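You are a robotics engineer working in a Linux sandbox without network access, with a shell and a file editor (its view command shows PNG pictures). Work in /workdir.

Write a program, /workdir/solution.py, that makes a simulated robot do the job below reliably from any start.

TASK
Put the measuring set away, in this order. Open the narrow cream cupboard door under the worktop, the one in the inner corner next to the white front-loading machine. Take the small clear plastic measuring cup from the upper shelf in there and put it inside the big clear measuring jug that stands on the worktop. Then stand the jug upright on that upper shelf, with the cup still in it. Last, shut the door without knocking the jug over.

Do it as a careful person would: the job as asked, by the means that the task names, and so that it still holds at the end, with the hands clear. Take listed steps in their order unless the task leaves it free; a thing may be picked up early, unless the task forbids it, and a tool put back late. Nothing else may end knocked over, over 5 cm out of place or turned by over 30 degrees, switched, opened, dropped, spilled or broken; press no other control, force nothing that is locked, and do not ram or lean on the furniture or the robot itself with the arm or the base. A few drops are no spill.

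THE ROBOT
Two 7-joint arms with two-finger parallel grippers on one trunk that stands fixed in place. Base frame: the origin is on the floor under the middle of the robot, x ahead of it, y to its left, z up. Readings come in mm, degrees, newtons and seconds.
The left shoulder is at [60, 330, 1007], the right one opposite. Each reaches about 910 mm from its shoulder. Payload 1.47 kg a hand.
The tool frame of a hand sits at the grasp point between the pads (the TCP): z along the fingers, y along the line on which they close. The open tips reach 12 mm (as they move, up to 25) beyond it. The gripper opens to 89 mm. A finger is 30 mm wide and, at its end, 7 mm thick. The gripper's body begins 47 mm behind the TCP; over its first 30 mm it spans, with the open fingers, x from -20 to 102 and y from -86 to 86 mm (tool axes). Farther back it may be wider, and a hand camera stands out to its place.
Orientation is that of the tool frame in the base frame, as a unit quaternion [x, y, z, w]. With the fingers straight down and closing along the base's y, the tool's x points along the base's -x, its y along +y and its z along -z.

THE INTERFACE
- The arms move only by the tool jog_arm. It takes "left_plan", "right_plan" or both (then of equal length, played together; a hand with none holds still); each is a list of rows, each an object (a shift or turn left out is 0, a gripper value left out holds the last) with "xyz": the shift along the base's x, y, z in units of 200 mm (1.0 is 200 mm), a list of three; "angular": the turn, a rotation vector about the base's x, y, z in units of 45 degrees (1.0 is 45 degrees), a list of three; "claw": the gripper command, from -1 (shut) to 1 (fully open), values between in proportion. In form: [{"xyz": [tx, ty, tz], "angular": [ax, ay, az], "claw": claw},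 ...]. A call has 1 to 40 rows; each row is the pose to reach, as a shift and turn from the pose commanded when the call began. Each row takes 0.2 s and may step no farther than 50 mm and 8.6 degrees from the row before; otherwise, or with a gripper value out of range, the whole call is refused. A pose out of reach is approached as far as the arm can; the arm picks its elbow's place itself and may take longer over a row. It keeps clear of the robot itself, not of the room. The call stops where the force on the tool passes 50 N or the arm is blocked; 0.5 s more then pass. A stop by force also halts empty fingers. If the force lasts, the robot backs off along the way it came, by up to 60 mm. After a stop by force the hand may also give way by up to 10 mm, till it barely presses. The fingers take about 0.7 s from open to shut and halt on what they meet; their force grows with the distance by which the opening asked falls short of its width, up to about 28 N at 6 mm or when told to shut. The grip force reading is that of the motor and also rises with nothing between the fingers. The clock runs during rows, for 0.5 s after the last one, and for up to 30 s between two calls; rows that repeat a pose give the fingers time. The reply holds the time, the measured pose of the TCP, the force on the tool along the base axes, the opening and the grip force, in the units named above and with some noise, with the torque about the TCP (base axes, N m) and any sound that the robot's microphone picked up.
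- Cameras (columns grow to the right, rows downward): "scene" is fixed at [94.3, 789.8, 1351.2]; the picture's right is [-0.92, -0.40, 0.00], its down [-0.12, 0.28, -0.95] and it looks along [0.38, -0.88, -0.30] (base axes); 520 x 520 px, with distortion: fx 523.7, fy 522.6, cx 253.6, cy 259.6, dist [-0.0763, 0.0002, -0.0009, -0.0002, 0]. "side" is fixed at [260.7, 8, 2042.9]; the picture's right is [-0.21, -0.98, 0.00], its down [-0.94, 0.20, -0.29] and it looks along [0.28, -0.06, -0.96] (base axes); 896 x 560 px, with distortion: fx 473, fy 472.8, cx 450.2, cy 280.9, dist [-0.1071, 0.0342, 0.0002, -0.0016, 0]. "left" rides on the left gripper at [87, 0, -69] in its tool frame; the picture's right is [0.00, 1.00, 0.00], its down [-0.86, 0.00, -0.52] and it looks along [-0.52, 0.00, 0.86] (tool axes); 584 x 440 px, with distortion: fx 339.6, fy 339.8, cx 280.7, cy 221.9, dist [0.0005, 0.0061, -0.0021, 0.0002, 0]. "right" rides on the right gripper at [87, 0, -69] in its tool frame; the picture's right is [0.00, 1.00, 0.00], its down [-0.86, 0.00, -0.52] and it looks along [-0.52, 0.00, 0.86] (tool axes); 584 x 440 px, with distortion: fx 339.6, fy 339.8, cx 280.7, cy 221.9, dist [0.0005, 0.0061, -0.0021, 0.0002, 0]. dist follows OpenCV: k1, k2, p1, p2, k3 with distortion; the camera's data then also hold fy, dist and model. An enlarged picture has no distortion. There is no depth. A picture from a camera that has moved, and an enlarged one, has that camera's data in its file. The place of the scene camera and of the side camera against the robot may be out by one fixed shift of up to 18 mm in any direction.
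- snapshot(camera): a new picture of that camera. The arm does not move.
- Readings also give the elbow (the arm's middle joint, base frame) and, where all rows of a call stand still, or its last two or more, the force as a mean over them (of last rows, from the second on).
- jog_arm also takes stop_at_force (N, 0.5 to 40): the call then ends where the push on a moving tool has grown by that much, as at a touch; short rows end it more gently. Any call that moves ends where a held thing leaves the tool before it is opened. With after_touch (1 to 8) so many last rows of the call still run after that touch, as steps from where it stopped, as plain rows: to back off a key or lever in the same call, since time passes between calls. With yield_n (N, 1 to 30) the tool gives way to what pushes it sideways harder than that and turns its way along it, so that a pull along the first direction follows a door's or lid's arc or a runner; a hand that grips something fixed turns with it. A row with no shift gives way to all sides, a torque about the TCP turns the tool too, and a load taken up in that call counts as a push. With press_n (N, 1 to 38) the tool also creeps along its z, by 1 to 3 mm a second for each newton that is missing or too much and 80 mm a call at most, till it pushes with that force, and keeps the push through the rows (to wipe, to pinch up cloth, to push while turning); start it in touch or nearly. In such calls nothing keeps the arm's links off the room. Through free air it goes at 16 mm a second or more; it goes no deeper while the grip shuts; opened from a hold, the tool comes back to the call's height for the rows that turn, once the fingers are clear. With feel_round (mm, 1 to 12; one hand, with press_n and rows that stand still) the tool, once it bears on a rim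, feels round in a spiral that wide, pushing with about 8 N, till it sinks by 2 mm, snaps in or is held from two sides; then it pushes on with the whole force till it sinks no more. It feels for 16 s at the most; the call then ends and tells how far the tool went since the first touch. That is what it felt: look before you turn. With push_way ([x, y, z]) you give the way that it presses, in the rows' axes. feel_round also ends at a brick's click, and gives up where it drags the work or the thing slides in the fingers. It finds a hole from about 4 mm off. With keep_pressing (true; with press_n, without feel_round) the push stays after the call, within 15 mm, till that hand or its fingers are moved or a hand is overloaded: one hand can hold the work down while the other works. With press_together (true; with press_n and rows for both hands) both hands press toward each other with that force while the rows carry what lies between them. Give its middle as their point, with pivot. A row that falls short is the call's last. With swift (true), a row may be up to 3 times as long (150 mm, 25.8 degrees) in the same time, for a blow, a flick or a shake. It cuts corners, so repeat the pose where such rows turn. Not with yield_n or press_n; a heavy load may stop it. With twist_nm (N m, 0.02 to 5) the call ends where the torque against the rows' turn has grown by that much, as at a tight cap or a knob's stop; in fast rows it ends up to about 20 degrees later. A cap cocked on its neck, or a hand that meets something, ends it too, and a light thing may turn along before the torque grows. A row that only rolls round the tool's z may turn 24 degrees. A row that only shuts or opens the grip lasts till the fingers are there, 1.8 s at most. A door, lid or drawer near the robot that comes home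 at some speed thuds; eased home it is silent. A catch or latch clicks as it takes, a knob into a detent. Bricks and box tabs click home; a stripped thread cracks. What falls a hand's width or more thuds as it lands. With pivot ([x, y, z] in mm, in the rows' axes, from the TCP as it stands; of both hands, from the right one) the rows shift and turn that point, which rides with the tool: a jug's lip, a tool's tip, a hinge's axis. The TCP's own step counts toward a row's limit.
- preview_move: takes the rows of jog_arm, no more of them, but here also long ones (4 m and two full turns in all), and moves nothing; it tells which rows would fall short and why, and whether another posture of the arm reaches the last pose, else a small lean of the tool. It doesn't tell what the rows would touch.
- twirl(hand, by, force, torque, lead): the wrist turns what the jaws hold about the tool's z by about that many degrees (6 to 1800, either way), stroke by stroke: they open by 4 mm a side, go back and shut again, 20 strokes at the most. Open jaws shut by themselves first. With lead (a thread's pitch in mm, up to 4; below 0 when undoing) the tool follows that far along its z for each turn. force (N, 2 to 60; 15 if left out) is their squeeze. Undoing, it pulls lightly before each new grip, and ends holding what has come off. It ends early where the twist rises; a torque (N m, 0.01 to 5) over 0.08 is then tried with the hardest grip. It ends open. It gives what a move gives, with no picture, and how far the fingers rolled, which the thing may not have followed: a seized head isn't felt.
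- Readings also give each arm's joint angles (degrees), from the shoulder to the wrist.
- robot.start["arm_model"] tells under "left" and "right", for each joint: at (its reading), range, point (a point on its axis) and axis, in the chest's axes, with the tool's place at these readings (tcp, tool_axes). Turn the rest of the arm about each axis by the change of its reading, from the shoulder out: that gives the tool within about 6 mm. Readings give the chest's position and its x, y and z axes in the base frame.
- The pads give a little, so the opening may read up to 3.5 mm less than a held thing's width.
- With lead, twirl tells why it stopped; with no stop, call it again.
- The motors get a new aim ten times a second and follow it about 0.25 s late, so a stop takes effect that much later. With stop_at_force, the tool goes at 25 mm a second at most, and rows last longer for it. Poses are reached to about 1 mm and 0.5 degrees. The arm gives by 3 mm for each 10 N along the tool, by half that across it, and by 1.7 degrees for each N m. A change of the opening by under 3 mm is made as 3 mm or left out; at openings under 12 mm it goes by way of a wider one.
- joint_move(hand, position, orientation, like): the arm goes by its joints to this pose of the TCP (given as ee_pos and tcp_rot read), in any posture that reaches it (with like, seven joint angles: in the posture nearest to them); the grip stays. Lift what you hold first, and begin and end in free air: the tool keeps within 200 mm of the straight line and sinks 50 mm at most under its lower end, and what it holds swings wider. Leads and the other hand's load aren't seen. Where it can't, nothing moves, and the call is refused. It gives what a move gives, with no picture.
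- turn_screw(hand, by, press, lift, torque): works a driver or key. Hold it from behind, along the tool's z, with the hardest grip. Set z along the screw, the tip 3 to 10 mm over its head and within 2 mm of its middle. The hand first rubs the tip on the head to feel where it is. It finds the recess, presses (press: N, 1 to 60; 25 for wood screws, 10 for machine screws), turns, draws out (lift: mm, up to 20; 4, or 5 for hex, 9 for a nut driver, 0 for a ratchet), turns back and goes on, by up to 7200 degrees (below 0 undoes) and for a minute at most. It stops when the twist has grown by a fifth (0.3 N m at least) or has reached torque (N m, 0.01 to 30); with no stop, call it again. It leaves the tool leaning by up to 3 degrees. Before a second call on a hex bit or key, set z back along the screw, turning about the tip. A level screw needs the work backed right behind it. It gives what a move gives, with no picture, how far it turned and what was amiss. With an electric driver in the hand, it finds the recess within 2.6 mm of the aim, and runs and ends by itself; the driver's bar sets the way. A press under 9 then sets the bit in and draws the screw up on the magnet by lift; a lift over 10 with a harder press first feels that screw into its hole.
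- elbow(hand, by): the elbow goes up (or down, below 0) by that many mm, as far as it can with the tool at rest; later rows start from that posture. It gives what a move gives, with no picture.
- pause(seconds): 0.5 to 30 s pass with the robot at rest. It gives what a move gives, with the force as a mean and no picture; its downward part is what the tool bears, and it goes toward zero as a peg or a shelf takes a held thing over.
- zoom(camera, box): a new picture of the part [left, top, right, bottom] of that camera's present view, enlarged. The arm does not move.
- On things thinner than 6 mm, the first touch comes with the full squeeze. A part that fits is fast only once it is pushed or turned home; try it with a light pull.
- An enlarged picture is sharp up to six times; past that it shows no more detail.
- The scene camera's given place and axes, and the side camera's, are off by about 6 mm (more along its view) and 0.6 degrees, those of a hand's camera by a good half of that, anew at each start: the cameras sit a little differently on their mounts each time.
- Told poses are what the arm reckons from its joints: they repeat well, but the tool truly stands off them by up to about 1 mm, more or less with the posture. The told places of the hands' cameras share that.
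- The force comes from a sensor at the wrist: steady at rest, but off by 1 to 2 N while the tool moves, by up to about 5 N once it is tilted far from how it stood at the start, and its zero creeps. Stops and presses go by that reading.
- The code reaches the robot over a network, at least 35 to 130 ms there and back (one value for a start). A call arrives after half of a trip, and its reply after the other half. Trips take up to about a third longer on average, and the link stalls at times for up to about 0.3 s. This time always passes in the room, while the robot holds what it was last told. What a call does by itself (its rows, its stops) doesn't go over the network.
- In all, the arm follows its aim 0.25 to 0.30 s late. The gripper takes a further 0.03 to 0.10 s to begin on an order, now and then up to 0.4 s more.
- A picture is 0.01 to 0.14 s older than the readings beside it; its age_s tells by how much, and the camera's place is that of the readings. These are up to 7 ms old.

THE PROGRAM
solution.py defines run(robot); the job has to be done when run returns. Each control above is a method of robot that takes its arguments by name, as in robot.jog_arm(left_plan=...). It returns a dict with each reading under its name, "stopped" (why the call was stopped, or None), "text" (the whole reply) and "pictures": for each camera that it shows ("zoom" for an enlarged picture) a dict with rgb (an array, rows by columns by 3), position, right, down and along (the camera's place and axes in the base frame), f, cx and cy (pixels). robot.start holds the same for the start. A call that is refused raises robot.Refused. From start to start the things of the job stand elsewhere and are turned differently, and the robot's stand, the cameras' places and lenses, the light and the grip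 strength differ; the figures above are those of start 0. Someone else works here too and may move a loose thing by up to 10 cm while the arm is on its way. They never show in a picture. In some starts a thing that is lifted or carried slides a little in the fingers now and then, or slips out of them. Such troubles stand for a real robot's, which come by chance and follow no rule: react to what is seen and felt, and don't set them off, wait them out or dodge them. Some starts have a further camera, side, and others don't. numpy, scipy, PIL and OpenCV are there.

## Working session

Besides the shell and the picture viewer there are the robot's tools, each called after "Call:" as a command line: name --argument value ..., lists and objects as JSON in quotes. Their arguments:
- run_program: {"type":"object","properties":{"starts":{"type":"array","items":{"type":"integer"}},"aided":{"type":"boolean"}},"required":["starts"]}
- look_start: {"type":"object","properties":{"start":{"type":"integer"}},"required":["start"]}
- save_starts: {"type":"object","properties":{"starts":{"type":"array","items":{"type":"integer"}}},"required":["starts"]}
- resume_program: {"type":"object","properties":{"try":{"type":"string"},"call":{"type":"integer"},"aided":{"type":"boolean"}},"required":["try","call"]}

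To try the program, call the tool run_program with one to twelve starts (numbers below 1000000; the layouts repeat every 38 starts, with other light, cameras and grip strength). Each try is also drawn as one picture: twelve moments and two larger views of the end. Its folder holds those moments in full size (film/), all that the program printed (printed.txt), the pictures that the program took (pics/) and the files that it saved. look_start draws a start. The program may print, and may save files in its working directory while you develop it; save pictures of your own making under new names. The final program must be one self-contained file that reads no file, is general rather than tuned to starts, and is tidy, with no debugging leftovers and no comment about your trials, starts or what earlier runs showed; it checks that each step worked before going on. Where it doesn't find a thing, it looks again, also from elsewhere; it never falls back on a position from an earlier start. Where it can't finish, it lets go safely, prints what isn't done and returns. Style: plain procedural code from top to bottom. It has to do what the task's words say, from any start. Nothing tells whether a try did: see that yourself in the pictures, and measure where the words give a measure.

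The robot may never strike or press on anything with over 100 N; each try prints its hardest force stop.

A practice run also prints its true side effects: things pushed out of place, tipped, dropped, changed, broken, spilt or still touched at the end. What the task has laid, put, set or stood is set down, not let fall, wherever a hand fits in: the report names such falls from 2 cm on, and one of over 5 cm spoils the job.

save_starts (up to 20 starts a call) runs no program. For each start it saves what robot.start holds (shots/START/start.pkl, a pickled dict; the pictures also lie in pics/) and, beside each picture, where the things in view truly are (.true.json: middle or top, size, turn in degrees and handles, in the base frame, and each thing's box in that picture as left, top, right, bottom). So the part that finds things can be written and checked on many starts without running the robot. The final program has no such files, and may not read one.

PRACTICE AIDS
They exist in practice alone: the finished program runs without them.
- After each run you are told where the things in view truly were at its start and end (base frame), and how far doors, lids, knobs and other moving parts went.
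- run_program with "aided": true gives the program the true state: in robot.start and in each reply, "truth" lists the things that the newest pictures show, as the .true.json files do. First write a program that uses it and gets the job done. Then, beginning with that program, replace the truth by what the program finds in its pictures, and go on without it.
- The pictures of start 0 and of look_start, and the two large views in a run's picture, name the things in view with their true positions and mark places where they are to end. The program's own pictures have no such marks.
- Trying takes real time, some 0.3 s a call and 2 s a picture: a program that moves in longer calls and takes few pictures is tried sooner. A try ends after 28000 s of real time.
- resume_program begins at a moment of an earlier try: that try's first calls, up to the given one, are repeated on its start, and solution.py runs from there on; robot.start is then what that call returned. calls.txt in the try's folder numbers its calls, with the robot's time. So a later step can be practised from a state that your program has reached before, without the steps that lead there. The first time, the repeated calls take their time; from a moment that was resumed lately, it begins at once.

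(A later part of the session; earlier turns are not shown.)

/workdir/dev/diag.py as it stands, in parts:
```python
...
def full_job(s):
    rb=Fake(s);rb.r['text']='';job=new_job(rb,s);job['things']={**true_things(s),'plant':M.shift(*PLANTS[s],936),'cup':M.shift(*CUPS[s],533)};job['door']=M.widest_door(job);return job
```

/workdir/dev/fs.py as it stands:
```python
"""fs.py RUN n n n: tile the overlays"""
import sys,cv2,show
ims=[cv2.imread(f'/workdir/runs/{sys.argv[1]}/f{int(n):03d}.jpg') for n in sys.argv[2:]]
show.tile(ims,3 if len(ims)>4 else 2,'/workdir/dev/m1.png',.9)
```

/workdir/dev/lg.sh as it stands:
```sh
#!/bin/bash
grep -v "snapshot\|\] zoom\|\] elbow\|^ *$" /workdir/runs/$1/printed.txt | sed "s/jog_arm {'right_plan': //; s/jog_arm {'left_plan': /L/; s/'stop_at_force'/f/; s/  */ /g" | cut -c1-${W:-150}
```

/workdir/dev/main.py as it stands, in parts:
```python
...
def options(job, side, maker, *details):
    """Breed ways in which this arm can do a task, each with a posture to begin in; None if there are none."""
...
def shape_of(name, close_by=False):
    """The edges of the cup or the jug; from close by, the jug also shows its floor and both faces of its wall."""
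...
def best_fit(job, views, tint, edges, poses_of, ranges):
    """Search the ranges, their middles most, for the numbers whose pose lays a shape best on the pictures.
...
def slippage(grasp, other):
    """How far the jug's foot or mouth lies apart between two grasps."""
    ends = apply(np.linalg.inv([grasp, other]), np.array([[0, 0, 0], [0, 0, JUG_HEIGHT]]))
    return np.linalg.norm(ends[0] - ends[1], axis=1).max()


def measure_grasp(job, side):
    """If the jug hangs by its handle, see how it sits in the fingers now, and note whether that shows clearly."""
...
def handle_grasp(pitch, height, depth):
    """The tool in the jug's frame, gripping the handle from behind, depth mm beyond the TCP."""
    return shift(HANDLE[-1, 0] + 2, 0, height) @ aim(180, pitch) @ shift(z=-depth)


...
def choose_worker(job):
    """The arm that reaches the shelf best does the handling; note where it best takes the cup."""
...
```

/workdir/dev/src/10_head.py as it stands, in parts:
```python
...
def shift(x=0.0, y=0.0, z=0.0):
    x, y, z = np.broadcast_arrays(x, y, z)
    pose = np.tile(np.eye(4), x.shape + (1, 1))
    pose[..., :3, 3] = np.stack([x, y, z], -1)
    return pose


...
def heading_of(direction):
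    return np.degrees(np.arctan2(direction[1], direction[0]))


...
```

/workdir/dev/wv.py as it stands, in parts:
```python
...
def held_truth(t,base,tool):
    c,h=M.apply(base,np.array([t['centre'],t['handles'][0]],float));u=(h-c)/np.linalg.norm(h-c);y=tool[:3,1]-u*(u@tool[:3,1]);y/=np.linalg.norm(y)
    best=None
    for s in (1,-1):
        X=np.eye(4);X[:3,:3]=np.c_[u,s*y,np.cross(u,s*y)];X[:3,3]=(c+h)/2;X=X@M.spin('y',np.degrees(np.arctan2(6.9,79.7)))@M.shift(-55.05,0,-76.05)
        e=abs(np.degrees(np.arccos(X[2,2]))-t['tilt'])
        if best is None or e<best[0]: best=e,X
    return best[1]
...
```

View /workdir/dev/m1.png

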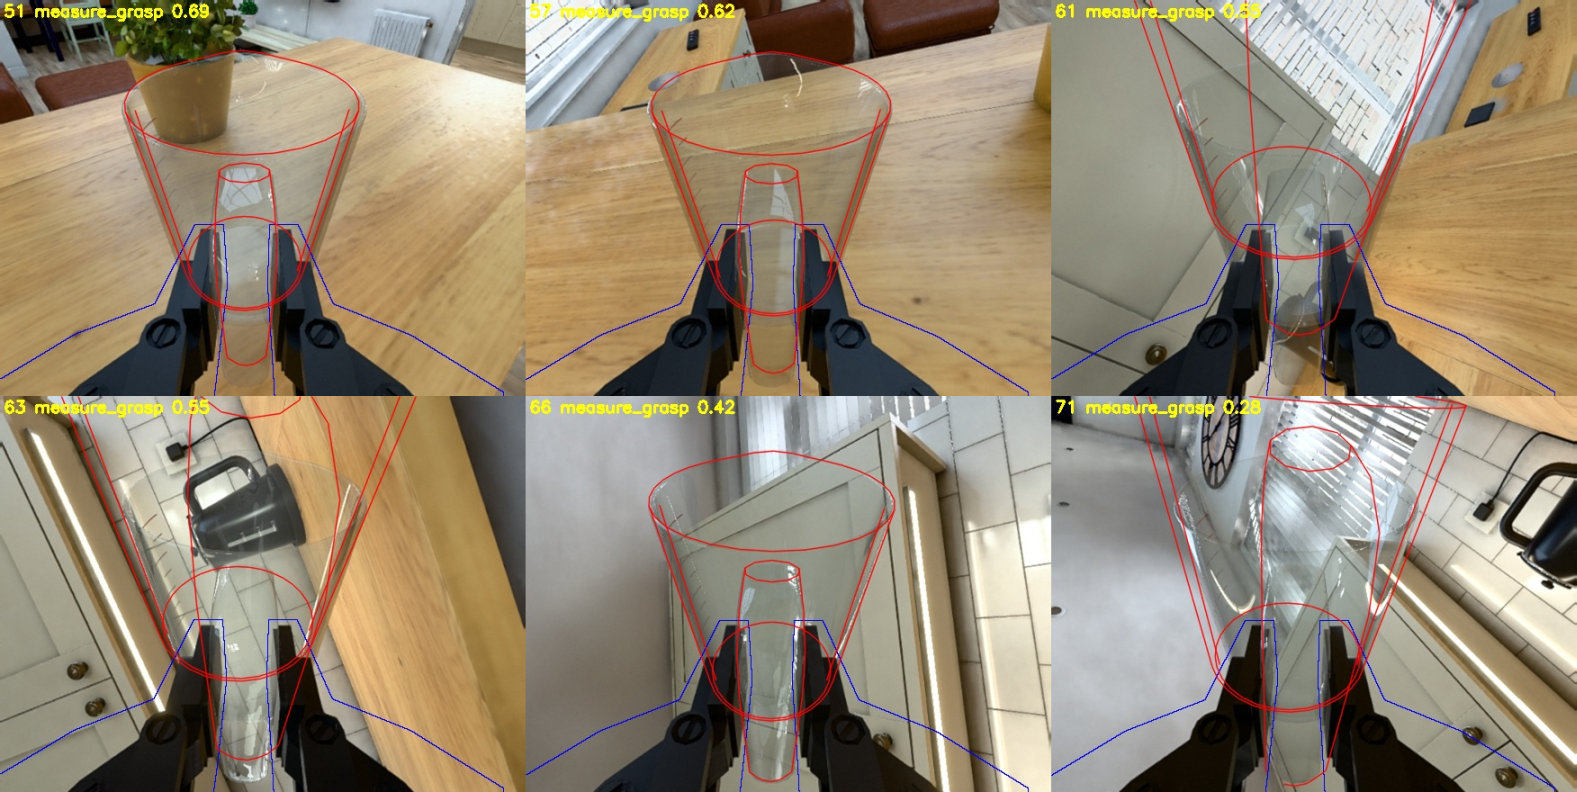

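```bash
cd /workdir/dev; cat > mkheld.py <<'E'
import wv,pickle,numpy as np,main as M,glob
W=[]
for f in sorted(glob.glob('/workdir/runs/030_*/w*measure_grasp.pkl')):
    w=pickle.load(open(f,'rb'));w['run']=f.split('/')[-2];w['n']=int(f.split('/w')[-1][:3])
    w['X']=wv.held_truth(w['truth']['measuring jug'],np.linalg.inv(w['room']),w['tool']);W.append(w)
W+=pickle.load(open('held.pkl','rb'))
out=[]
for w in W:
    I=np.linalg.inv(w['tool'])
    out.append({'rgb':w['rgb'],'lens':w['lens'],'pose':I@w['pose'],'unhidden':w['unhidden'],'run':w['run'],'n':w['n'],'g':np.linalg.inv(w['X'])@w['tool'],'before':w['held'][1],'tool':w['tool'],'fit':w['fit']})
pickle.dump(out,open('held2.pkl','wb'));print(len(out))
for w in out[:139]:
    g=w['g'];f=np.linalg.inv(w['fit'][0])@w['tool']
    def par(g):
        p=(g@M.shift(z=10))[:3,3];return np.r_[p,M.heading_of(-g[[0,2],2]),np.degrees(g[1,2]),np.degrees(g[1,0])]
    print(w['run'][4:],w['n'],par(g).round(1),(par(f)-par(g)).round(1),f"e {M.slippage(f,g):.0f} q {w['fit'][1]:.2f} s {w['fit'][2]:.2f}")
E
python3 mkheld.py > o1.txt; awk 'NR%2==0' o1.txt | sed 's/  */ /g'
```

```text
start108 51 [ 85.7 0.2 106.6 8.7 1. 0.1] [10.2 -0.2 4.5 2.1 1.1 -0.4] e 15 q 0.69 s 0.72
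start108 57 [ 86.7 0.2 106.9 8.4 0.7 0. ] [ 5.7 -0.2 1.8 1.7 0.2 -0.1] e 9 q 0.62 s 0.71
start108 63 [ 85.6 -0.6 105.7 8.4 1. 0.1] [-13.4 0.6 -60.9 4.4 3.2 -1.4] e 70 q 0.55 s 0.52
start108 69 [ 86. 0.2 105.5 8.8 0.4 0. ] [ -6.2 -0.2 -63.9 3.5 1.3 3.7] e 70 q 0.38 s 0.48
start108 75 [ 82.4 -4.6 108.3 -18.3 -26.4 9.9] [ 14.8 4.6 -25.5 72.2 25.1 -13.4] e 180 q 0.27 s 0.61
start108 105 [ 83.2 -7. 88.4 33.1 -25. -11.7] [ 8.4 7. -68.4 -67.8 26.4 11.7] e 129 q 0.27 s 0.81
start40 134 [ 83.8 -1.1 41.6 -15.8 -0.2 0.1] [-0.2 1.1 4.7 0.5 0. 0. ] e 4 q 0.43 s 0.73
start40 140 [ 84.1 1.2 41.3 -15. -0.1 0. ] [-2.1 -1.2 -3.7 -1.6 -0.1 -0.2] e 4 q 0.62 s 0.65
start40 146 [ 83.7 0.9 39.4 -11.7 -1. 0.3] [-2.2 -0.9 -3.6 -1.3 0.8 -0.6] e 4 q 0.73 s 0.61
start40 151 [ 84.4 0.9 41.2 -11.5 -0.1 0. ] [-2.4 -0.9 -5.7 -1.9 0.2 -0.3] e 5 q 0.65 s 0.61
start40 155 [ 84. -0.6 42.2 -11.6 -0.2 0.1] [-0.1 0.6 -4.1 -0.1 -0.1 -0.2] e 4 q 0.58 s 0.63
start57 52 [ 95.3 -0.9 43.3 -15.5 -0.8 0.3] [-2. 0.9 -6.3 -1. -0.6 -0.6] e 5 q 0.54 s 0.71
start57 55 [ 94.9 -0.1 42.9 -15.3 -1.4 0.5] [-0.4 0.1 -2. 0.2 0.1 -0.6] e 3 q 0.63 s 0.74
start57 61 [ 94.9 0.3 42.6 -15.7 -1.2 0.5] [ 1.3 -0.3 -0.8 0.6 1.2 -0.8] e 3 q 0.45 s 0.76
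start57 67 [ 95.1 -0. 43.2 -15. -1.2 0.4] [ 0.3 0. 0.6 0.6 0.2 -0.7] e 1 q 0.67 s 0.80
start57 75 [ 95. 0.1 43. -15.3 -0.5 0.2] [-3.2 -0.1 -5.6 -1.3 -0.4 -0.2] e 5 q 0.73 s 0.71
start57 83 [ 94.6 0.2 42.7 -15. -1.5 0.5] [-1. -0.2 -2.1 -0.1 0.1 -0.8] e 2 q 0.59 s 0.73
start57 89 [ 95.8 0.1 43.3 -14.9 -1.4 0.5] [ 2.5 -0.1 2.2 1.8 1. -0.2] e 4 q 0.43 s 0.81
start57 95 [ 95.8 -0.2 42.9 -15.4 -1.5 0.5] [ 0.2 0.2 2. 1.8 -0. -1. ] e 3 q 0.51 s 0.81
start57 175 [92.8 -0.3 78.7 19. 0.1 0. ] [ 4. 0.3 1.4 -0.8 0. -0.4] e 6 q 0.64 s 0.76
start57 181 [92.5 0.2 78.8 19.6 0. 0. ] [ 1.8 -0.2 0.3 -0.5 0.7 -0.4] e 3 q 0.61 s 0.76
start57 187 [92.1 -0.7 78.2 19.4 0. 0. ] [-0.7 0.7 -0.3 -0.6 -0.1 -0.4] e 2 q 0.64 s 0.73
start67 131 [95.3 0.1 79.6 19.3 -0.2 -0. ] [-1.2 -0.1 -0.7 0.2 1.7 0.4] e 3 q 0.61 s 0.76
start67 136 [95.1 0. 79.7 19.3 -0.1 -0. ] [-0.6 -0. -0.5 -1.4 0.2 -0.2] e 3 q 0.63 s 0.76
start68 125 [92. -0.2 88.6 34.3 0.1 0.1] [ 0.5 0.2 -1.3 -0.1 0.1 0.2] e 1 q 0.63 s 0.74
start68 129 [92.4 -0.4 88.9 34.4 -0. -0. ] [ 0.1 0.4 -1.4 -0.8 0. 0.3] e 1 q 0.60 s 0.74
start68 136 [92.2 -1. 88.5 34.2 -0.6 -0.3] [-0.4 1. -2.1 0.2 0.4 0.4] e 3 q 0.69 s 0.74
start69 185 [96. -1.6 63.3 6.4 -1.1 -0. ] [-0.3 1.6 -1.8 -1.7 0.7 0.1] e 4 q 0.46 s 0.84
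start69 190 [95. -1.8 66.5 4.1 0.3 -0. ] [-0.7 1.8 -0.8 0.2 0. 0. ] e 2 q 0.57 s 0.84
start69 197 [95. -1.2 65.9 9.5 0.4 0. ] [-0.6 1.2 -1.4 -1. -0.3 0.2] e 2 q 0.66 s 0.77
start69 203 [95. -0.2 59.8 15.2 -1.7 -0.3] [ 0.6 0.2 -19. -4.3 2.7 1.1] e 15 q 0.51 s 0.54
start69 209 [95.1 -1. 60. 15.1 -2.2 -0.4] [ 1.8 1. -7.7 -1.6 1.3 0.2] e 7 q 0.56 s 0.61
start69 215 [94.5 1.4 56.9 13.1 1.9 0.3] [ 4. -1.4 2.5 -0.4 -1. 0.4] e 6 q 0.77 s 0.68
start69 297 [93.3 1. 81. 16. 0.3 0.1] [-21. -1. -19. -19.7 -1.4 -0.9] e 46 q 0.68 s 0.69
start69 301 [93.5 1.9 81.2 16. 0.4 0.1] [ 1. -1.9 0.4 -1. -0.1 0.3] e 3 q 0.70 s 0.78
start70 52 [93.8 -0.6 65. 9.9 0.3 0. ] [ 2.1 0.6 -0.1 -0.8 -0.3 -0. ] e 3 q 0.54 s 0.75
start70 57 [94.3 -0.1 66. 10.1 0.3 0. ] [ 5.8 0.1 -1.4 -2.3 -0.3 0. ] e 9 q 0.45 s 0.75
start70 64 [93.8 -1. 65.7 9.9 0.5 0. ] [ 4.4 1. 1. -0. 0.1 0.2] e 5 q 0.42 s 0.75
start70 70 [94.4 -0.6 65.3 10.5 -0.3 -0. ] [-0.5 0.6 -0.7 -1.7 0. -0.2] e 3 q 0.64 s 0.75
start70 76 [94.2 -0.4 65.5 12.6 -0.1 -0. ] [-0.6 0.4 -1.2 -1.8 -0.2 -0.2] e 3 q 0.67 s 0.75
start70 81 [93.8 -0.5 64.6 12.1 0.1 0. ] [-0.2 0.5 -0.2 -1.2 -0.6 -0.2] e 2 q 0.61 s 0.75
start70 85 [93.9 0. 64.9 12. -0.7 -0.1] [ 2.7 -0. 0.2 -2.4 1.6 -0.1] e 8 q 0.44 s 0.75
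start70 162 [93.3 0.3 80.4 20. 0.7 0.2] [ 3.7 -0.3 0.7 -1.4 -0.2 0.1] e 6 q 0.60 s 0.77
start70 166 [93. 0.6 80.6 20.2 0.5 0.1] [ 6.9 -0.6 2.7 6.9 -0.2 0.2] e 19 q 0.51 s 0.75
start70 171 [93. 0.4 80.6 20. 0.9 0.2] [ 0.1 -0.4 -0.9 -1.7 -0.6 0. ] e 3 q 0.62 s 0.76
start70 176 [93.4 0.2 80.5 20. 0.7 0.2] [-0.3 -0.2 -0.8 -1.6 -0.5 0.1] e 3 q 0.71 s 0.76
start71 131 [ 78.6 -0.6 136.1 30.8 -0.3 -0.2] [ 3.8 0.6 0.5 0.1 0. -0.1] e 4 q 0.79 s 0.75
start71 152 [91. -0.3 88.9 34.8 0.3 0.2] [ 4. 0.3 2.4 0.3 0. -0.1] e 5 q 0.66 s 0.74
start71 156 [91.2 -0.5 89.3 35.2 0.4 0.3] [-0. 0.5 -2.5 -0.4 -0.1 0.3] e 2 q 0.56 s 0.73
start72 170 [93.6 -0.5 79.8 20. -0. -0. ] [ 3.8 0.5 1.7 -0.5 0.3 -0.4] e 5 q 0.57 s 0.78
start72 176 [93.4 -0.3 79.9 20. -0.2 -0.1] [ 4.6 0.3 2.8 5.5 -0.3 -0.4] e 14 q 0.51 s 0.75
start72 181 [93.8 -0.3 80.1 19.9 -0.1 -0. ] [ 4.3 0.3 2. 0.8 0.2 -0.3] e 6 q 0.57 s 0.77
start72 187 [92.9 0.1 80.3 20.2 -0.3 -0.1] [ 4.8 -0.1 1.6 -0.1 0.6 -0.3] e 5 q 0.49 s 0.78
start72 193 [93.3 -0.3 80.4 20.1 -0.1 -0. ] [-0.7 0.3 -1. -1. -0. -0.3] e 2 q 0.68 s 0.74
start73 97 [93. -0.2 64.1 9.2 -1. -0.1] [ 0.3 0.2 -2.7 -2.6 0.3 0.6] e 5 q 0.63 s 0.64
start73 102 [93.5 0.5 64.3 9.5 -1.2 -0.1] [-1. -0.5 1.3 -1.1 0.1 -0. ] e 4 q 0.55 s 0.70
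start73 110 [93.2 0.4 64.4 10. -1.1 -0.1] [-1.4 -0.4 -1.5 -1.6 0.1 -0. ] e 3 q 0.61 s 0.65
start73 115 [94.5 -0.1 64.6 12.8 0.1 0. ] [-1.3 0.1 -2. 1.3 0. 0.4] e 5 q 0.59 s 0.58
start73 120 [94.9 -0.4 64.4 12.1 0.3 0. ] [-0.6 0.4 -3.8 -0.7 -0.4 0.2] e 3 q 0.73 s 0.57
start73 204 [ 77.7 -0.1 133.1 13.4 -0.7 -0.1] [ 1.6 0.1 0.5 -0.1 0.6 0.3] e 2 q 0.70 s 0.62
start73 209 [ 76.1 -1.3 133. 13.6 0.2 0. ] [ 0.8 1.3 -1.4 -1.2 -0.2 0.5] e 2 q 0.68 s 0.61
start74 109 [95.4 -1. 56.3 -6.8 -2.7 0.6] [-1.7 1. 0.1 1. -0.1 -0.9] e 4 q 0.55 s 0.79
start74 113 [95.5 0.3 56.5 -6. -2.5 0.5] [-0.6 -0.3 0.1 0.4 -0.2 -0.6] e 2 q 0.55 s 0.80
start74 120 [95. 0.8 56.3 -6.7 -2.8 0.6] [-1.9 -0.8 -1.4 -0.9 -0.1 -0.5] e 3 q 0.62 s 0.79
start74 126 [95.1 -0.1 56.2 -6.6 -2.4 0.5] [-0.6 0.1 0.6 1.3 -0.2 -0.9] e 3 q 0.53 s 0.78
start74 130 [95.3 0. 55.9 -6.3 -2. 0.4] [ 7.6 -0. 5.5 7.9 -0.6 -0.8] e 18 q 0.39 s 0.85
start74 134 [95.5 -1.1 56.2 -5.3 -2.6 0.5] [ 0.3 1.1 -1. -0.2 -0.5 -1. ] e 2 q 0.50 s 0.77
start74 209 [92.8 -0.8 80.3 20.1 0.7 0.2] [ 4. 0.8 0.6 -1.5 -0.2 -0.2] e 7 q 0.54 s 0.76
start74 213 [93. -0.8 80.2 20. 0.5 0.1] [ 4.5 0.8 -1.7 -11.3 -0.8 0.4] e 25 q 0.44 s 0.78
start74 218 [92.7 -0.4 79.4 19.8 0.5 0.1] [-1.2 0.4 -0.5 -1.2 0.1 -0.2] e 3 q 0.60 s 0.72
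```

```bash
cd /workdir/dev; cat > c21.py <<'E'
import os
os.environ['OMP_NUM_THREADS']='1'
import pickle,sys,time,numpy as np,main as M
np.set_printoptions(precision=2,suppress=True,linewidth=200)
W=[w for w in pickle.load(open('held2.pkl','rb')) if abs(w['g'][1,2])<.15]
J={'random':np.random.default_rng(0)};E=M.shape_of('jug',True)
def fit(views,before):
    (out,_,up),pitch=(before@M.shift(z=10))[:3,3],M.heading_of(-before[[0,2],2])
    P,q,s=M.best_fit(J,views,M.GREYER,E,lambda x,z,sag,twist,skew:M.shift(z=10)@np.linalg.inv(M.shift((out+x).clip(70,108),0,(up+z).clip(20,140))@M.aim(180+twist,pitch+sag,skew)),[(-25,25),(-95,95),(-60,60),(-5,5),(-4,4)])
    return np.linalg.inv(P),q,s
if __name__=='__main__':
    k=int(sys.argv[1]);R=[];t=time.time();rng=np.random.default_rng(1)
    for i in range(0,len(W)-k+1):
        V=W[i:i+k]
        if V[0]['run'][:3]!='030' or V[0]['run']!=V[-1]['run'] or max(M.slippage(v['g'],V[0]['g']) for v in V)>6: continue
        g=V[k//2]['g'];b=g if sys.argv[2]=='near' else M.handle_grasp(rng.uniform(-10,35),rng.uniform(44,110),10)
        f,q,s=fit(V,b);R.append([M.slippage(f,g),q,s])
        if R[-1][0]>10: print(' ',V[0]['run'],V[0]['n'],np.array(R[-1]),flush=True)
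    print(k,len(R),'med',np.median(R,0),'90',np.percentile(R,90,0),'max',np.max(R,0),'min',np.min(R,0),round((time.time()-t)/len(R),1))
E
(python3 c21.py 3 near > o1.txt &  python3 c21.py 3 far > o2.txt; wait); cat o1.txt o2.txt
```

```text
  030_start72 170 [13.39  0.49  0.75]
3 89 med [3.08 0.54 0.75] 90 [5.52 0.63 0.79] max [13.39  0.78  0.84] min [1.1  0.31 0.57] 3.9
  030_start108 61 [75.25  0.37  0.48]
  030_start69 203 [13.52  0.37  0.77]
  030_start72 170 [13.58  0.48  0.75]
  030_start72 173 [12.99  0.47  0.75]
3 89 med [3.25 0.53 0.75] 90 [6.27 0.64 0.79] max [75.25  0.78  0.84] min [0.87 0.31 0.48] 3.9
```

```bash
cd /workdir/runs; for r in 020_start22 022_start4 023_start4; do echo == $r; grep -B6 -A5 "left the tool" $r/printed.txt | grep -v "snapshot\|^ *$" | sed 's/  */ /g' | cut -c1-210 | head -14; done; echo; W=200 ../dev/lg.sh 030_start69 | grep -B9 -A8 "\[51\]"; W=200 ../dev/lg.sh 029_start78 | grep -B9 -A3 "\[56\]"
```

```text
== 020_start22
 [58] jog_arm {'right_plan': 1} t 146.9 p [ 108.8 -576.2 1081.6] F [ 0.5 -0.4 -0.6] gap 25.5 
TRUE cupnear jug [ 88.1 -339.2 936. ] yaw -170 tilt 0 | cup [ 111.7 -558.6 936. ] yaw 45 tilt 0
 [60] jog_arm {'right_plan': 1} t 147.9 p [ 108. -575.1 1080.4] F [ 0.3 -0.4 -0.4] gap 25.5 
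 [61] jog_arm {'right_plan': 5, 'stop_at_force': 4} t 151.2 p [ 108.6 -576.6 1015.2] F [ 0.4 -0.4 -0.1] gap 25.5 
 [62] jog_arm {'right_plan': 1} t 152.7 p [ 108.7 -576.4 1015.3] F [ 0.6 -0.1 0.2] gap 10.5 
 [63] jog_arm {'right_plan': 7} t 154.3 p [ 108. -575.3 1074.2] F [ 0.3 -0.3 -0.1] gap 0.0 STOP stopped in row 6 (right hand): the held thing left the tool; the commanded pose is now the measured one 
 [64] jog_arm {'right_plan': 2} t 155.5 p [ 107.8 -575.4 1080.6] F [ 0.4 -0.2 -0.5] gap 0.0 
EVENT slipped cup
TRUE slipped jug [ 88.1 -339.2 936. ] yaw -170 tilt 0 | cup [ 105.4 -618.7 924. ] yaw 45 tilt 85
EVENT lost cup
== 022_start4
 [82] jog_arm {'right_plan': 6, 'stop_at_force': 4} t 187.9 p [ 83.9 -190.5 1078. ] F [ 0. 0.1 -0.2] gap 39.9 
 [83] jog_arm {'right_plan': 1} t 189.2 p [ 83.8 -190.6 1077.5] F [ 0.2 0.1 -0.1] gap 8.4 
 [84] jog_arm {'right_plan': 8} t 191.4 p [ 83.2 -189.8 1159.6] F [-0.4 -0.1 -2.1] gap 7.6 
 [85] jog_arm {'right_plan': 1} t 192.3 p [ 82.4 -190.2 1157.6] F [ 0.3 0.1 -1.9] gap 7.6 
 route right 1457 ([51, 26, 48, 36, 15, 36], 1891) 3.4
 [86] jog_arm {'right_plan': 3} t 198.2 p [ 83.7 -191. 1158. ] F [ 0.3 0.4 -1.7] gap 7.6 
 [87] jog_arm {'right_plan': 15} t 201.2 p [ -97.7 -138.4 1160.6] F [ 0.2 -0.1 -0.6] gap 0.0 STOP stopped in row 12 (right hand): the held thing left the tool; the commanded pose is now the measured one ['heard
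EVENT slipped jug
TRUE slipped jug [-205.5 -174. -52. ] yaw -73 tilt 64 | cup [-268. -200.1 64. ] yaw 45 tilt 53
EVENT lost jug
RESULT False
== 023_start4
TRUE in jug [ 3.5 -196.2 1003. ] yaw -111 tilt 3 | cup [ 6.4 -194.5 1009. ] yaw 45 tilt 3
 rel [ 45.8 -40.5 -154.4] grip 27.5 moment [0.07, -0.11, -0.06]
 [20] jog_arm {'right_plan': 3} t 203.4 p [ -67.1 -148.8 1159.5] F [ 0.4 0.6 -1.9] gap 6.5 
TRUE in jug [ -22.7 -188.4 1004. ] yaw -110 tilt 3 | cup [ -19.8 -186.7 1010. ] yaw 45 tilt 3
 rel [ 44.4 -39.6 -155.5] grip 27.6 moment [0.08, 0.02, -0.05]
 [22] jog_arm {'right_plan': 3} t 204.9 p [ -91.5 -141. 1158.4] F [-0.1 0.3 0.1] gap 0.0 STOP stopped in row 3 (right hand): the held thing left the tool; the commanded pose is now the measured one ['heard: thu
TRUE in jug [-416.5 -180.3 -18. ] yaw 135 tilt 98 | cup [-271.5 -229.1 39. ] yaw 45 tilt 24
 rel [ -325. -39.3 -1176.4] grip 22.2 moment [-0.03, 0.04, -0.05]
 [24] jog_arm {'right_plan': 3} t 206.3 p [-117.5 -134.5 1158.2] F [-0.1 0. 0. ] gap 0.0 ['heard: thud']

 [43] 7} t 133.1 p [ 112.9 -333.7 1151.4] F [-0.1 0.1 -0.2] gap 48.1 
 [45] 1} t 135.0 p [ 112.8 -333.3 1151.4] F [0.1 0.1 0. ] gap 48.1 
 FIT[46] fit_standing jug [ 130.3 -270.2 936. ] yaw -6 tilt 0 q 0.65 share 0.94 | true [ 129.6 -269.3] z 936.0 yaw -7 tilt 0
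 [47] 2} t 137.3 p [ 114.7 -328.9 1151.3] F [ 0.2 0.2 -0.1] gap 48.1 
 [48] 6, f: 4} t 141.8 p [ 124. -326. 1061.2] F [-0.2 0.6 -0.2] gap 48.1 
>> grip right jug 48.0
 [49] 1} t 143.2 p [ 123.7 -326.2 1061.1] F [-0.1 -0.1 0.1] gap 6.0 
 FIT[50] fit_standing jug [ 131.3 -269.9 936. ] yaw -8 tilt 0 q 0.57 share 0.49 | true [ 131.1 -270.1] z 936.0 yaw -10 tilt 1
<< grip True
 [51] 9} t 146.9 p [ 116.7 -327.8 1142.7] F [ 0. 0. -0.1] gap 0.0 STOP stopped in row 8 (right hand): the held thing left the tool; the commanded pose is now the measured one 
>> lose_hold right
<< lose_hold None
<< pick False
<< restage_jug None
<< draw_cup_near True
<< fetch_cup True
>> search jug 936.0 0
 options left look_task (556, 99) 1.2
--
 GRASP[206] moved 0 error 16 sure True true pads [94.69 -0.24 59.65] pitch 15
 [208] 23} t 568.3 p [-235.78 -290.68 1176.4 ] F [-1.63 0.21 -1.5 ] gap 21.6 
 FIT[209] measure_grasp [-134.06 -350.13 1197.75] yaw 177 tilt 98 q 0.56 share 0.61 
 GRASP[209] moved 9 error 7 sure True true pads [95.07 -1.02 60.03] pitch 15
 [211] 21} t 576.3 p [ 10.22 -364.99 1053.1 ] F [-1.56 -0. -1.2 ] gap 21.6 
 FIT[212] measure_grasp [ 115.97 -392.11 996.06] yaw 166 tilt 2 q 0.81 share 0.68 
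 GRASP[212] moved 9 error 4 sure True true pads [94.68 0.84 57.69] pitch 14
 options right worktop_task (505, 30) 0.4
 [213] 4} t 580.1 p [ 27.76 -371.22 1077.6 ] F [-1.56 -0. -1.2 ] gap 21.6 
 route right 505 ([51], 54) 0.3
 [214] 4} t 581.9 p [ 8.95 -363.72 1071.7 ] F [-1.56 -0. -1.1 ] gap 21.6 
 FIT[215] measure_grasp [ 112.37 -393.48 1009.14] yaw 164 tilt 1 q 0.77 share 0.68 
 GRASP[215] moved 3 error 6 sure True true pads [94.45 1.36 56.94] pitch 13
>> lower right
 [217] 2, f: 8} t 585.8 p [ 7.53 -363.86 1072.5 ] F [-1.34 0.07 -1.4 ] gap 21.6 
 [218] 20, f: 7} t 590.1 p [ 9.02 -364.22 994.8 ] F [-1.27 -0.42 0.6 ] gap 21.6 STOP stopped in row 18 (right hand): the force on the tool changed by as much as was asked; the commanded pose now lies 
 [219] 1} t 591.2 p [ 8.38 -363.72 994.6 ] F [-1.34 -0.07 0.4 ] gap 48.1 
 [220] 6} t 593.0 p [ 7.39 -363.72 1073.2 ] F [-1.41 -0. 0.4 ] gap 48.1 
 [54] 10} t 161.2 p [ -70.7 -518.4 1067.6] F [ 0.8 -1. -2.2] gap 21.1 
<< pick True
>> cover_and_draw right 0
 options right cover_task None 5.8
<< cover_and_draw None
>> set_aside right
 options right worktop_task (363, 30) 0.4
 [55] 4} t 168.8 p [ -48.5 -528.6 1085.6] F [ 0.9 -0.9 -2.4] gap 21.1 
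 route right 363 ([37], 962) 0.6
 [56] 32} t 171.6 p [ -48.1 -504.4 1099.2] F [ 1.2 -0.8 -0.7] gap 0.0 STOP stopped in row 9 (right hand): the held thing left the tool; the commanded pose is now the measured one 
>> lose_hold right
<< lose_hold None
<< set_aside False
```

```bash
cd /workdir/dev; W=170 ./lg.sh 030_start40 | sed -n '/>> nest_cup/,/>> cover_and_draw/p' | grep -v "options\|route" | head -70
```

```text
>> nest_cup
>> search cup 533.0 0
 [26] 5} t 75.2 p [-315. -193.4 959. ] F [-0.6 -1.3 -0.3] gap 0.0 
 [27] 1} t 77.1 p [-314.4 -193. 958.9] F [-0.6 -1.3 -0.1] gap 88.8 
 [28] 25} t 82.8 p [-103.4 -258.8 918.9] F [-0.6 -1.5 -0.4] gap 88.8 
 FIT[30] fit_standing cup [ 295.5 -227.2 533. ] yaw 0 tilt 0 q 0.35 share 1.00 | true [ 292.4 -218.4] z 533.0 tilt 0
 FIT[31] fit_standing cup [ 294. -220.3 533. ] yaw 0 tilt 0 q 0.39 share 1.00 | true [ 292.4 -218.4] z 533.0 tilt 0
<< search None
>> fetch_cup
>> draw_cup_near -5.0
<< draw_cup_near False
>> draw_cup_near 10.0
 [32] 10} t 117.4 p [-215.6 -239.2 821.1] F [-1.1 -1.4 -0.5] gap 88.8 
 [33] 18} t 121.7 p [ 47.1 -232.1 704.9] F [-2.6 -4.6 -0.7] gap 88.8 
 FIT[34] fit_standing cup [ 291.9 -218.8 533. ] yaw 0 tilt 0 q 0.36 share 1.00 | true [ 292.4 -218.4] z 533.0 tilt 0
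 FIT[35] fit_standing cup [ 291.3 -218. 533. ] yaw 0 tilt 0 q 0.34 share 1.00 | true [ 292.4 -218.4] z 533.0 tilt 0
>> pick right jug
 [36] 4} t 130.2 p [ 37.7 -204.7 713.4] F [-3. -4.9 -0.7] gap 88.8 
 [37] 1} t 132.7 p [ 38. -204.8 713.5] F [-2.8 -4.8 -0.7] gap 48.5 
 [38] 12} t 135.7 p [-142.6 -352.6 882. ] F [-3.7 -6.2 -0.4] gap 48.5 
 [40] 13} t 140.1 p [-129.7 -438.3 1145.2] F [-4.2 -7.1 -0.6] gap 48.5 
 [42] 7} t 143.2 p [ -93.5 -514.9 1065.7] F [-4.3 -7.3 -0.4] gap 48.5 
 [44] 1} t 145.1 p [ -93.4 -513.3 1065.1] F [-4.2 -7.2 -0.5] gap 48.5 
 FIT[45] fit_standing jug [ 148.5 -554.2 936. ] yaw 36 tilt 0 q 0.61 share 0.91 | true [ 134.9 -557.8] z 936.0 yaw -170 tilt 0
 FIT[46] fit_standing jug [ 146.2 -554.4 936. ] yaw 36 tilt 0 q 0.60 share 0.91 | true [ 134.9 -557.8] z 936.0 yaw -170 tilt 0
<< pick False
<< draw_cup_near True
<< fetch_cup True
>> fetch_cup
>> draw_cup_near -5.0
<< draw_cup_near False
>> draw_cup_near 10.0
 [47] 5} t 176.7 p [ -80.9 -490. 1107.9] F [-4.4 -7.5 -0.4] gap 48.5 
 [48] 1} t 178.5 p [ -80.9 -490.2 1107.5] F [-4.9 -7.6 -0.4] gap 88.8 
 [49] 5} t 180.1 p [ -96.2 -437. 1120.4] F [-3.9 -7.1 -0.5] gap 88.8 
 [51] 12} t 184.3 p [-143.1 -353.3 881.6] F [-3.7 -6.4 -0.3] gap 88.8 
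 [52] 11} t 187.1 p [ 35.9 -232.7 727.8] F [-3.2 -5.4 -0.5] gap 88.8 
 FIT[54] fit_standing cup [ 292.8 -218.5 533. ] yaw 0 tilt 0 q 0.33 share 1.00 | true [ 292.4 -218.4] z 533.0 tilt 0
 FIT[55] fit_standing cup [ 294.1 -217.8 533. ] yaw 0 tilt 0 q 0.34 share 1.00 | true [ 292.4 -218.4] z 533.0 tilt 0
>> restage_jug
>> pick right jug
 [56] 4} t 197.6 p [ 18.1 -209.3 727.7] F [-3. -5.2 -0.9] gap 88.8 
 [57] 1} t 200.7 p [ 18.4 -209.4 727.9] F [-3. -5.2 -0.8] gap 48.0 
 [58] 18} t 204.9 p [-215.7 -240.2 821.2] F [-1.5 -1.6 -0.5] gap 48.0 
 [59] 14} t 208.4 p [-169.8 -347.7 842.2] F [-1.1 -2. -0.2] gap 48.0 
 [62] 13} t 213.7 p [-239.8 -258.7 1134.1] F [-1.3 -1.4 -0.4] gap 48.0 
 [64] 16} t 218.6 p [ 91. -525.3 1151.5] F [-0.7 -1.1 -0.4] gap 48.0 
 [65] 1} t 219.6 p [ 92.1 -524.5 1151.3] F [-0.8 -0.9 -0.4] gap 48.0 
 FIT[66] fit_standing jug [ 134.2 -557.2 936. ] yaw -170 tilt 0 q 0.78 share 0.93 | true [ 134.9 -557.8] z 936.0 yaw -170 tilt 0
<< pick False
<< restage_jug None
<< draw_cup_near True
<< fetch_cup True
>> fetch_cup
>> draw_cup_near -5.0
<< draw_cup_near False
>> draw_cup_near 10.0
 [67] 1} t 250.9 p [ 92.2 -524.6 1151.3] F [-1.1 -1.1 -0.2] gap 88.8 
 [68] 16} t 254.8 p [-239.8 -259.2 1133.8] F [-0.8 -1.7 -0.2] gap 88.8 
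 [69] 15} t 258.5 p [-107.2 -269.6 776. ] F [-2.1 -3.8 -0.4] gap 88.8 
 [71] 10} t 262.1 p [ 55.7 -229.4 708. ] F [-3.2 -5.7 -0.8] gap 88.8 
 FIT[72] fit_standing cup [ 292.4 -218. 533. ] yaw 0 tilt 0 q 0.36 share 1.00 | true [ 292.4 -218.4] z 533.0 tilt 0
 FIT[73] fit_standing cup [ 294.9 -217.7 533. ] yaw 0 tilt 0 q 0.35 share 1.00 | true [ 292.4 -218.4] z 533.0 tilt 0
>> restage_jug
>> pick right jug
 [74] 3} t 272.6 p [ 55.8 -209.3 707.9] F [-3.5 -5.7 -0.5] gap 88.8 
 [75] 1} t 275.7 p [ 56.1 -209.6 707.8] F [-3.3 -5.9 -0.9] gap 48.5 
 [76] 10} t 279.1 p [-107.9 -268.7 775.7] F [-2. -3.9 -0.6] gap 48.5 
 [77] 12} t 282.9 p [-315. -193.3 958.8] F [-1.1 -1.5 0. ] gap 48.5 
 [78] 19} t 287.4 p [ 82.8 -525.2 1152.7] F [-0.8 -0.8 -0.2] gap 48.5 
```

```bash
cd /workdir/dev; python3 fs.py 030_start40 5 6 45 66; W=200 ./lg.sh 030_start40 | grep "FIT\[[56]\]"
```

```text
 FIT[5] fit_standing jug [ 63.6 -483.2 936. ] yaw -169 tilt 0 q 0.69 share 1.00 | true [ 63. -487.4] z 936.0 yaw -170 tilt 0
 FIT[6] fit_standing jug [ 62.5 -484.7 936. ] yaw -169 tilt 0 q 0.67 share 1.00 | true [ 63. -487.4] z 936.0 yaw -170 tilt 0
```

View /workdir/dev/m1.png

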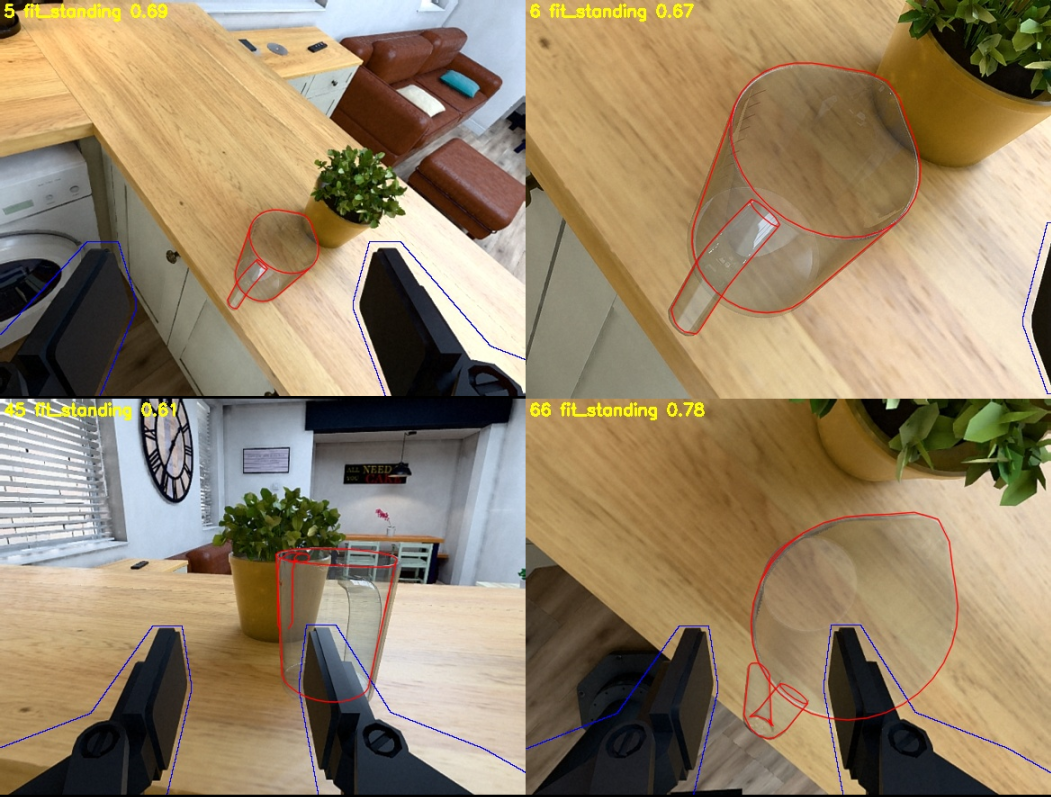

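```bash
cd /workdir/dev; cat > c22.py <<'E'
import pickle,numpy as np,main as M
np.set_printoptions(precision=0,suppress=True,linewidth=200)
W=pickle.load(open('held2.pkl','rb'))
def par(g):
    p=(g@M.shift(z=10))[:3,3];return np.r_[p[[0,2]],M.heading_of(-g[[0,2],2])]
last=None
for w in W:
    first=last is None or last['run']!=w['run'] or w['n']-last['n']>12
    ref=w['before'] if first else last['g']
    if M.slippage(ref,w['g'])>12: print(w['run'],w['n'],'first' if first else '',par(ref),'->',par(w['g']),'tool',w['tool'][:3,3])
    last=w
print(len({w['run'] for w in W}))
E
python3 c22.py; cat t20.py; sed -n 1,40p h4.py
```

```text
030_start108 51 first [95. 65. 10.] -> [ 86. 107.   9.] tool [  80. -248. 1093.]
030_start108 75  [ 86. 105.   9.] -> [ 82. 108. -18.] tool [-143. -271.  815.]
030_start108 102 first [72. 45. 13.] -> [83. 88. 33.] tool [-213. -184.  963.]
030_start40 131 first [101.  42. -15.] -> [ 84.  42. -15.] tool [ -57. -654. 1066.]
030_start69 197  [95. 66.  4.] -> [95. 66. 10.] tool [  38. -183.  711.]
030_start71 130 first [95. 90. 35.] -> [ 79. 136.  31.] tool [ -65. -425. 1122.]
030_start73 201 first [95. 80. 20.] -> [ 77. 133.  13.] tool [ -27. -236. 1109.]
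028_start11 100  [86. 55. -7.] -> [ 84.  58. -16.] tool [ -38. -232. 1068.]
028_start13 228 first [95. 90. 35.] -> [101.  89.  26.] tool [-114. -297.  735.]
028_start15 178 first [95. 80. 20.] -> [96. 80. 11.] tool [-122. -247.  745.]
028_start7 106 first [95. 65. 10.] -> [88. 65.  6.] tool [-106. -185.  734.]
028_start7 116  [88. 65.  6.] -> [87. 64. 19.] tool [ -42. -288. 1077.]
029_start108 69 first [95. 65. 10.] -> [ 75. 135. -11.] tool [-108. -254.  744.]
029_start108 94 first [95. 65. 10.] -> [ 97. 121. -65.] tool [  87. -317. 1078.]
029_start108 99  [ 97. 121. -65.] -> [103.  38.  74.] tool [  90. -322. 1058.]
029_start90 84 first [94. 66. 11.] -> [90. 63. 19.] tool [  27. -330. 1079.]
029_start95 69 first [ 95.  44. -15.] -> [89. 44. -8.] tool [ -96. -253.  764.]
029_start95 175 first [ 95.  44. -15.] -> [ 81.  71. -16.] tool [-112. -254.  756.]
029_start95 183  [ 81.  71. -16.] -> [ 81.  71. -11.] tool [  -9. -318. 1080.]
029_start95 288 first [ 95.  44. -15.] -> [ 87.  43. -11.] tool [-115. -269.  765.]
029_start95 384 first [ 95.  44. -15.] -> [ 85.  44. -12.] tool [ -97. -261.  747.]
029_start95 449  [ 89.  43. -14.] -> [ 87.  43. -21.] tool [ -21. -351. 1053.]
029_start95 550 first [ 95.  44. -15.] -> [ 86.  44. -12.] tool [-101. -255.  738.]
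029_start95 601 first [ 95.  44. -15.] -> [ 84.  44. -19.] tool [ -89. -252.  754.]
029_start95 656 first [ 95.  44. -15.] -> [ 86.  43. -12.] tool [-100. -258.  756.]
38
"""offline flow test with a kinematic stand-in"""
from diag import *
import sys,io,contextlib
np.set_printoptions(precision=0,suppress=True,linewidth=200)
pr=M.plan_route
def plan(job,side,task):
    r=pr(job,side,task)
    if not r: print('X',end='')
    return r
M.plan_route=plan
def loc(job,side,name,*a): job['sure'][name]=True;return True
M.locate=loc
M.measure_grasp=lambda job,side:True
M.cup_on_fingers=lambda job,side:True
M.snapshot=lambda job,side:None
M.fit_standing=lambda job,v,n,g,l:(g,True)
hc=M.handle_choices
def h(job,holds,maker,*d):
    r=hc(job,holds,maker,*d);print(' '+maker.__name__[:5],[round(t['room'].max()) for g,t in r],end='');return r
M.handle_choices=h
pk=M.pick
def pick(job,side,name,task):
    job['robot'].width=42 if task and task['gap']==66 else 8;print('|'+side[0].upper()+name,'' if task else 'NOTASK',end='');return pk(job,side,name,task)
M.pick=pick
for s in [int(a) for a in sys.argv[1:]]:
    job=full_job(s%38);job['random']=np.random.default_rng(s);job['worker']=None;job['sure']={'cup':True,'jug':True};t=time.time();o=io.StringIO()
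    with contextlib.redirect_stdout(o): ok=M.nest_cup(job) and M.shelve_jug(job)
    print(s,ok,round(job['robot'].r['clock']),round(time.time()-t),o.getvalue()[:260],flush=True)
import os,sys
os.environ['OMP_NUM_THREADS']='1'
from diag import *
job=full_job(32);job['random']=np.random.default_rng(int(sys.argv[1]));job['sure']={};M.choose_worker(job);h='right';print(job['worker'],job['handy spot'][:2,3])
for hold in [(35,85,10),(25,75,10),(15,65,14),(10,65,10)]:
    g=M.handle_grasp(*hold);t=M.options(job,h,M.cover_task,g,0)
    if t:
        k=np.argmax(M.merits_of(t));X=t['ways'][k,8]@np.linalg.inv(g);print(hold,t['room'].max().round(),t['room'][k].round(),'tilt',np.degrees(np.arccos(-X[2,2])).round(),'yaw',M.heading_of(-X[:,0]).round())
    why(job,h,M.cover_task,g,0,n=1)
```

```bash
cd /workdir/dev; cat > h5.py <<'E'
import os,sys
os.environ['OMP_NUM_THREADS']='1'
from diag import *
for s in [int(a) for a in sys.argv[1:]]:
    job=full_job(s);job['random']=np.random.default_rng(s);job['sure']={};M.choose_worker(job);h=job['worker'];o=[]
    for hold in [(20,80,10),(20,55,10),(35,90,10),(35,60,10),(50,100,10),(50,72,10)]:
        t=M.options(job,h,M.shelf_task,M.handle_grasp(*hold));o.append(round(t['room'].max()) if t else None)
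    print(s,h,o,flush=True)
E
(timeout 560 python3 h5.py $(seq 0 2 37) > o1.txt & timeout 560 python3 h5.py $(seq 1 2 37) > o2.txt; wait); sort -n o1.txt o2.txt
```

```text
0 right [30, 30, 30, 30, 30, 30]
1 right [30, 30, 30, 30, 30, 30]
2 right [30, 30, 30, 30, 30, 30]
3 right [30, 30, 30, 30, 30, 30]
4 right [30, 30, 30, 30, 30, 30]
5 right [30, 30, 30, 30, 30, 30]
6 right [30, 30, 30, 30, 30, 30]
7 right [30, 30, 30, 30, 30, 30]
8 right [30, 30, 30, 30, 30, 30]
9 right [30, 30, 30, 30, 30, 30]
10 right [30, 30, 30, 30, 30, 30]
11 right [30, 30, 30, 30, 30, 30]
12 right [30, 30, 30, 30, 30, 30]
13 left [30, 30, 30, 30, 30, 30]
14 right [30, 30, 30, 30, 30, 30]
15 right [30, 30, 30, 30, 30, 30]
16 right [30, 30, 30, 30, 30, 30]
17 right [30, 30, 30, 30, 30, 30]
18 right [30, 30, 30, 30, 30, 30]
19 right [30, 30, 30, 30, 30, 30]
20 right [30, 30, 30, 30, 30, 30]
21 right [30, 30, 30, 30, 30, 30]
22 right [30, 30, 30, 30, 30, 30]
23 right [30, 30, 30, 30, 30, 30]
24 right [30, 30, 30, 30, 30, 30]
25 right [30, 30, 30, 30, 30, 30]
26 left [30, 30, 30, 30, 30, 30]
27 right [30, 30, 30, 30, 30, 30]
28 right [30, 30, 30, 30, 30, 30]
29 left [30, 30, 30, 30, 30, 30]
30 right [30, 30, 30, 30, 30, 30]
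31 right [30, 30, 30, 30, 30, 30]
32 right [30, 30, 30, 30, 30, 30]
33 right [30, 30, 30, 30, 30, 30]
34 right [30, 30, 30, 30, 30, 30]
35 right [30, 30, 30, 30, 30, 30]
36 right [30, 30, 30, 30, 30, 30]
37 right [30, 30, 30, 30, 30, 30]
```

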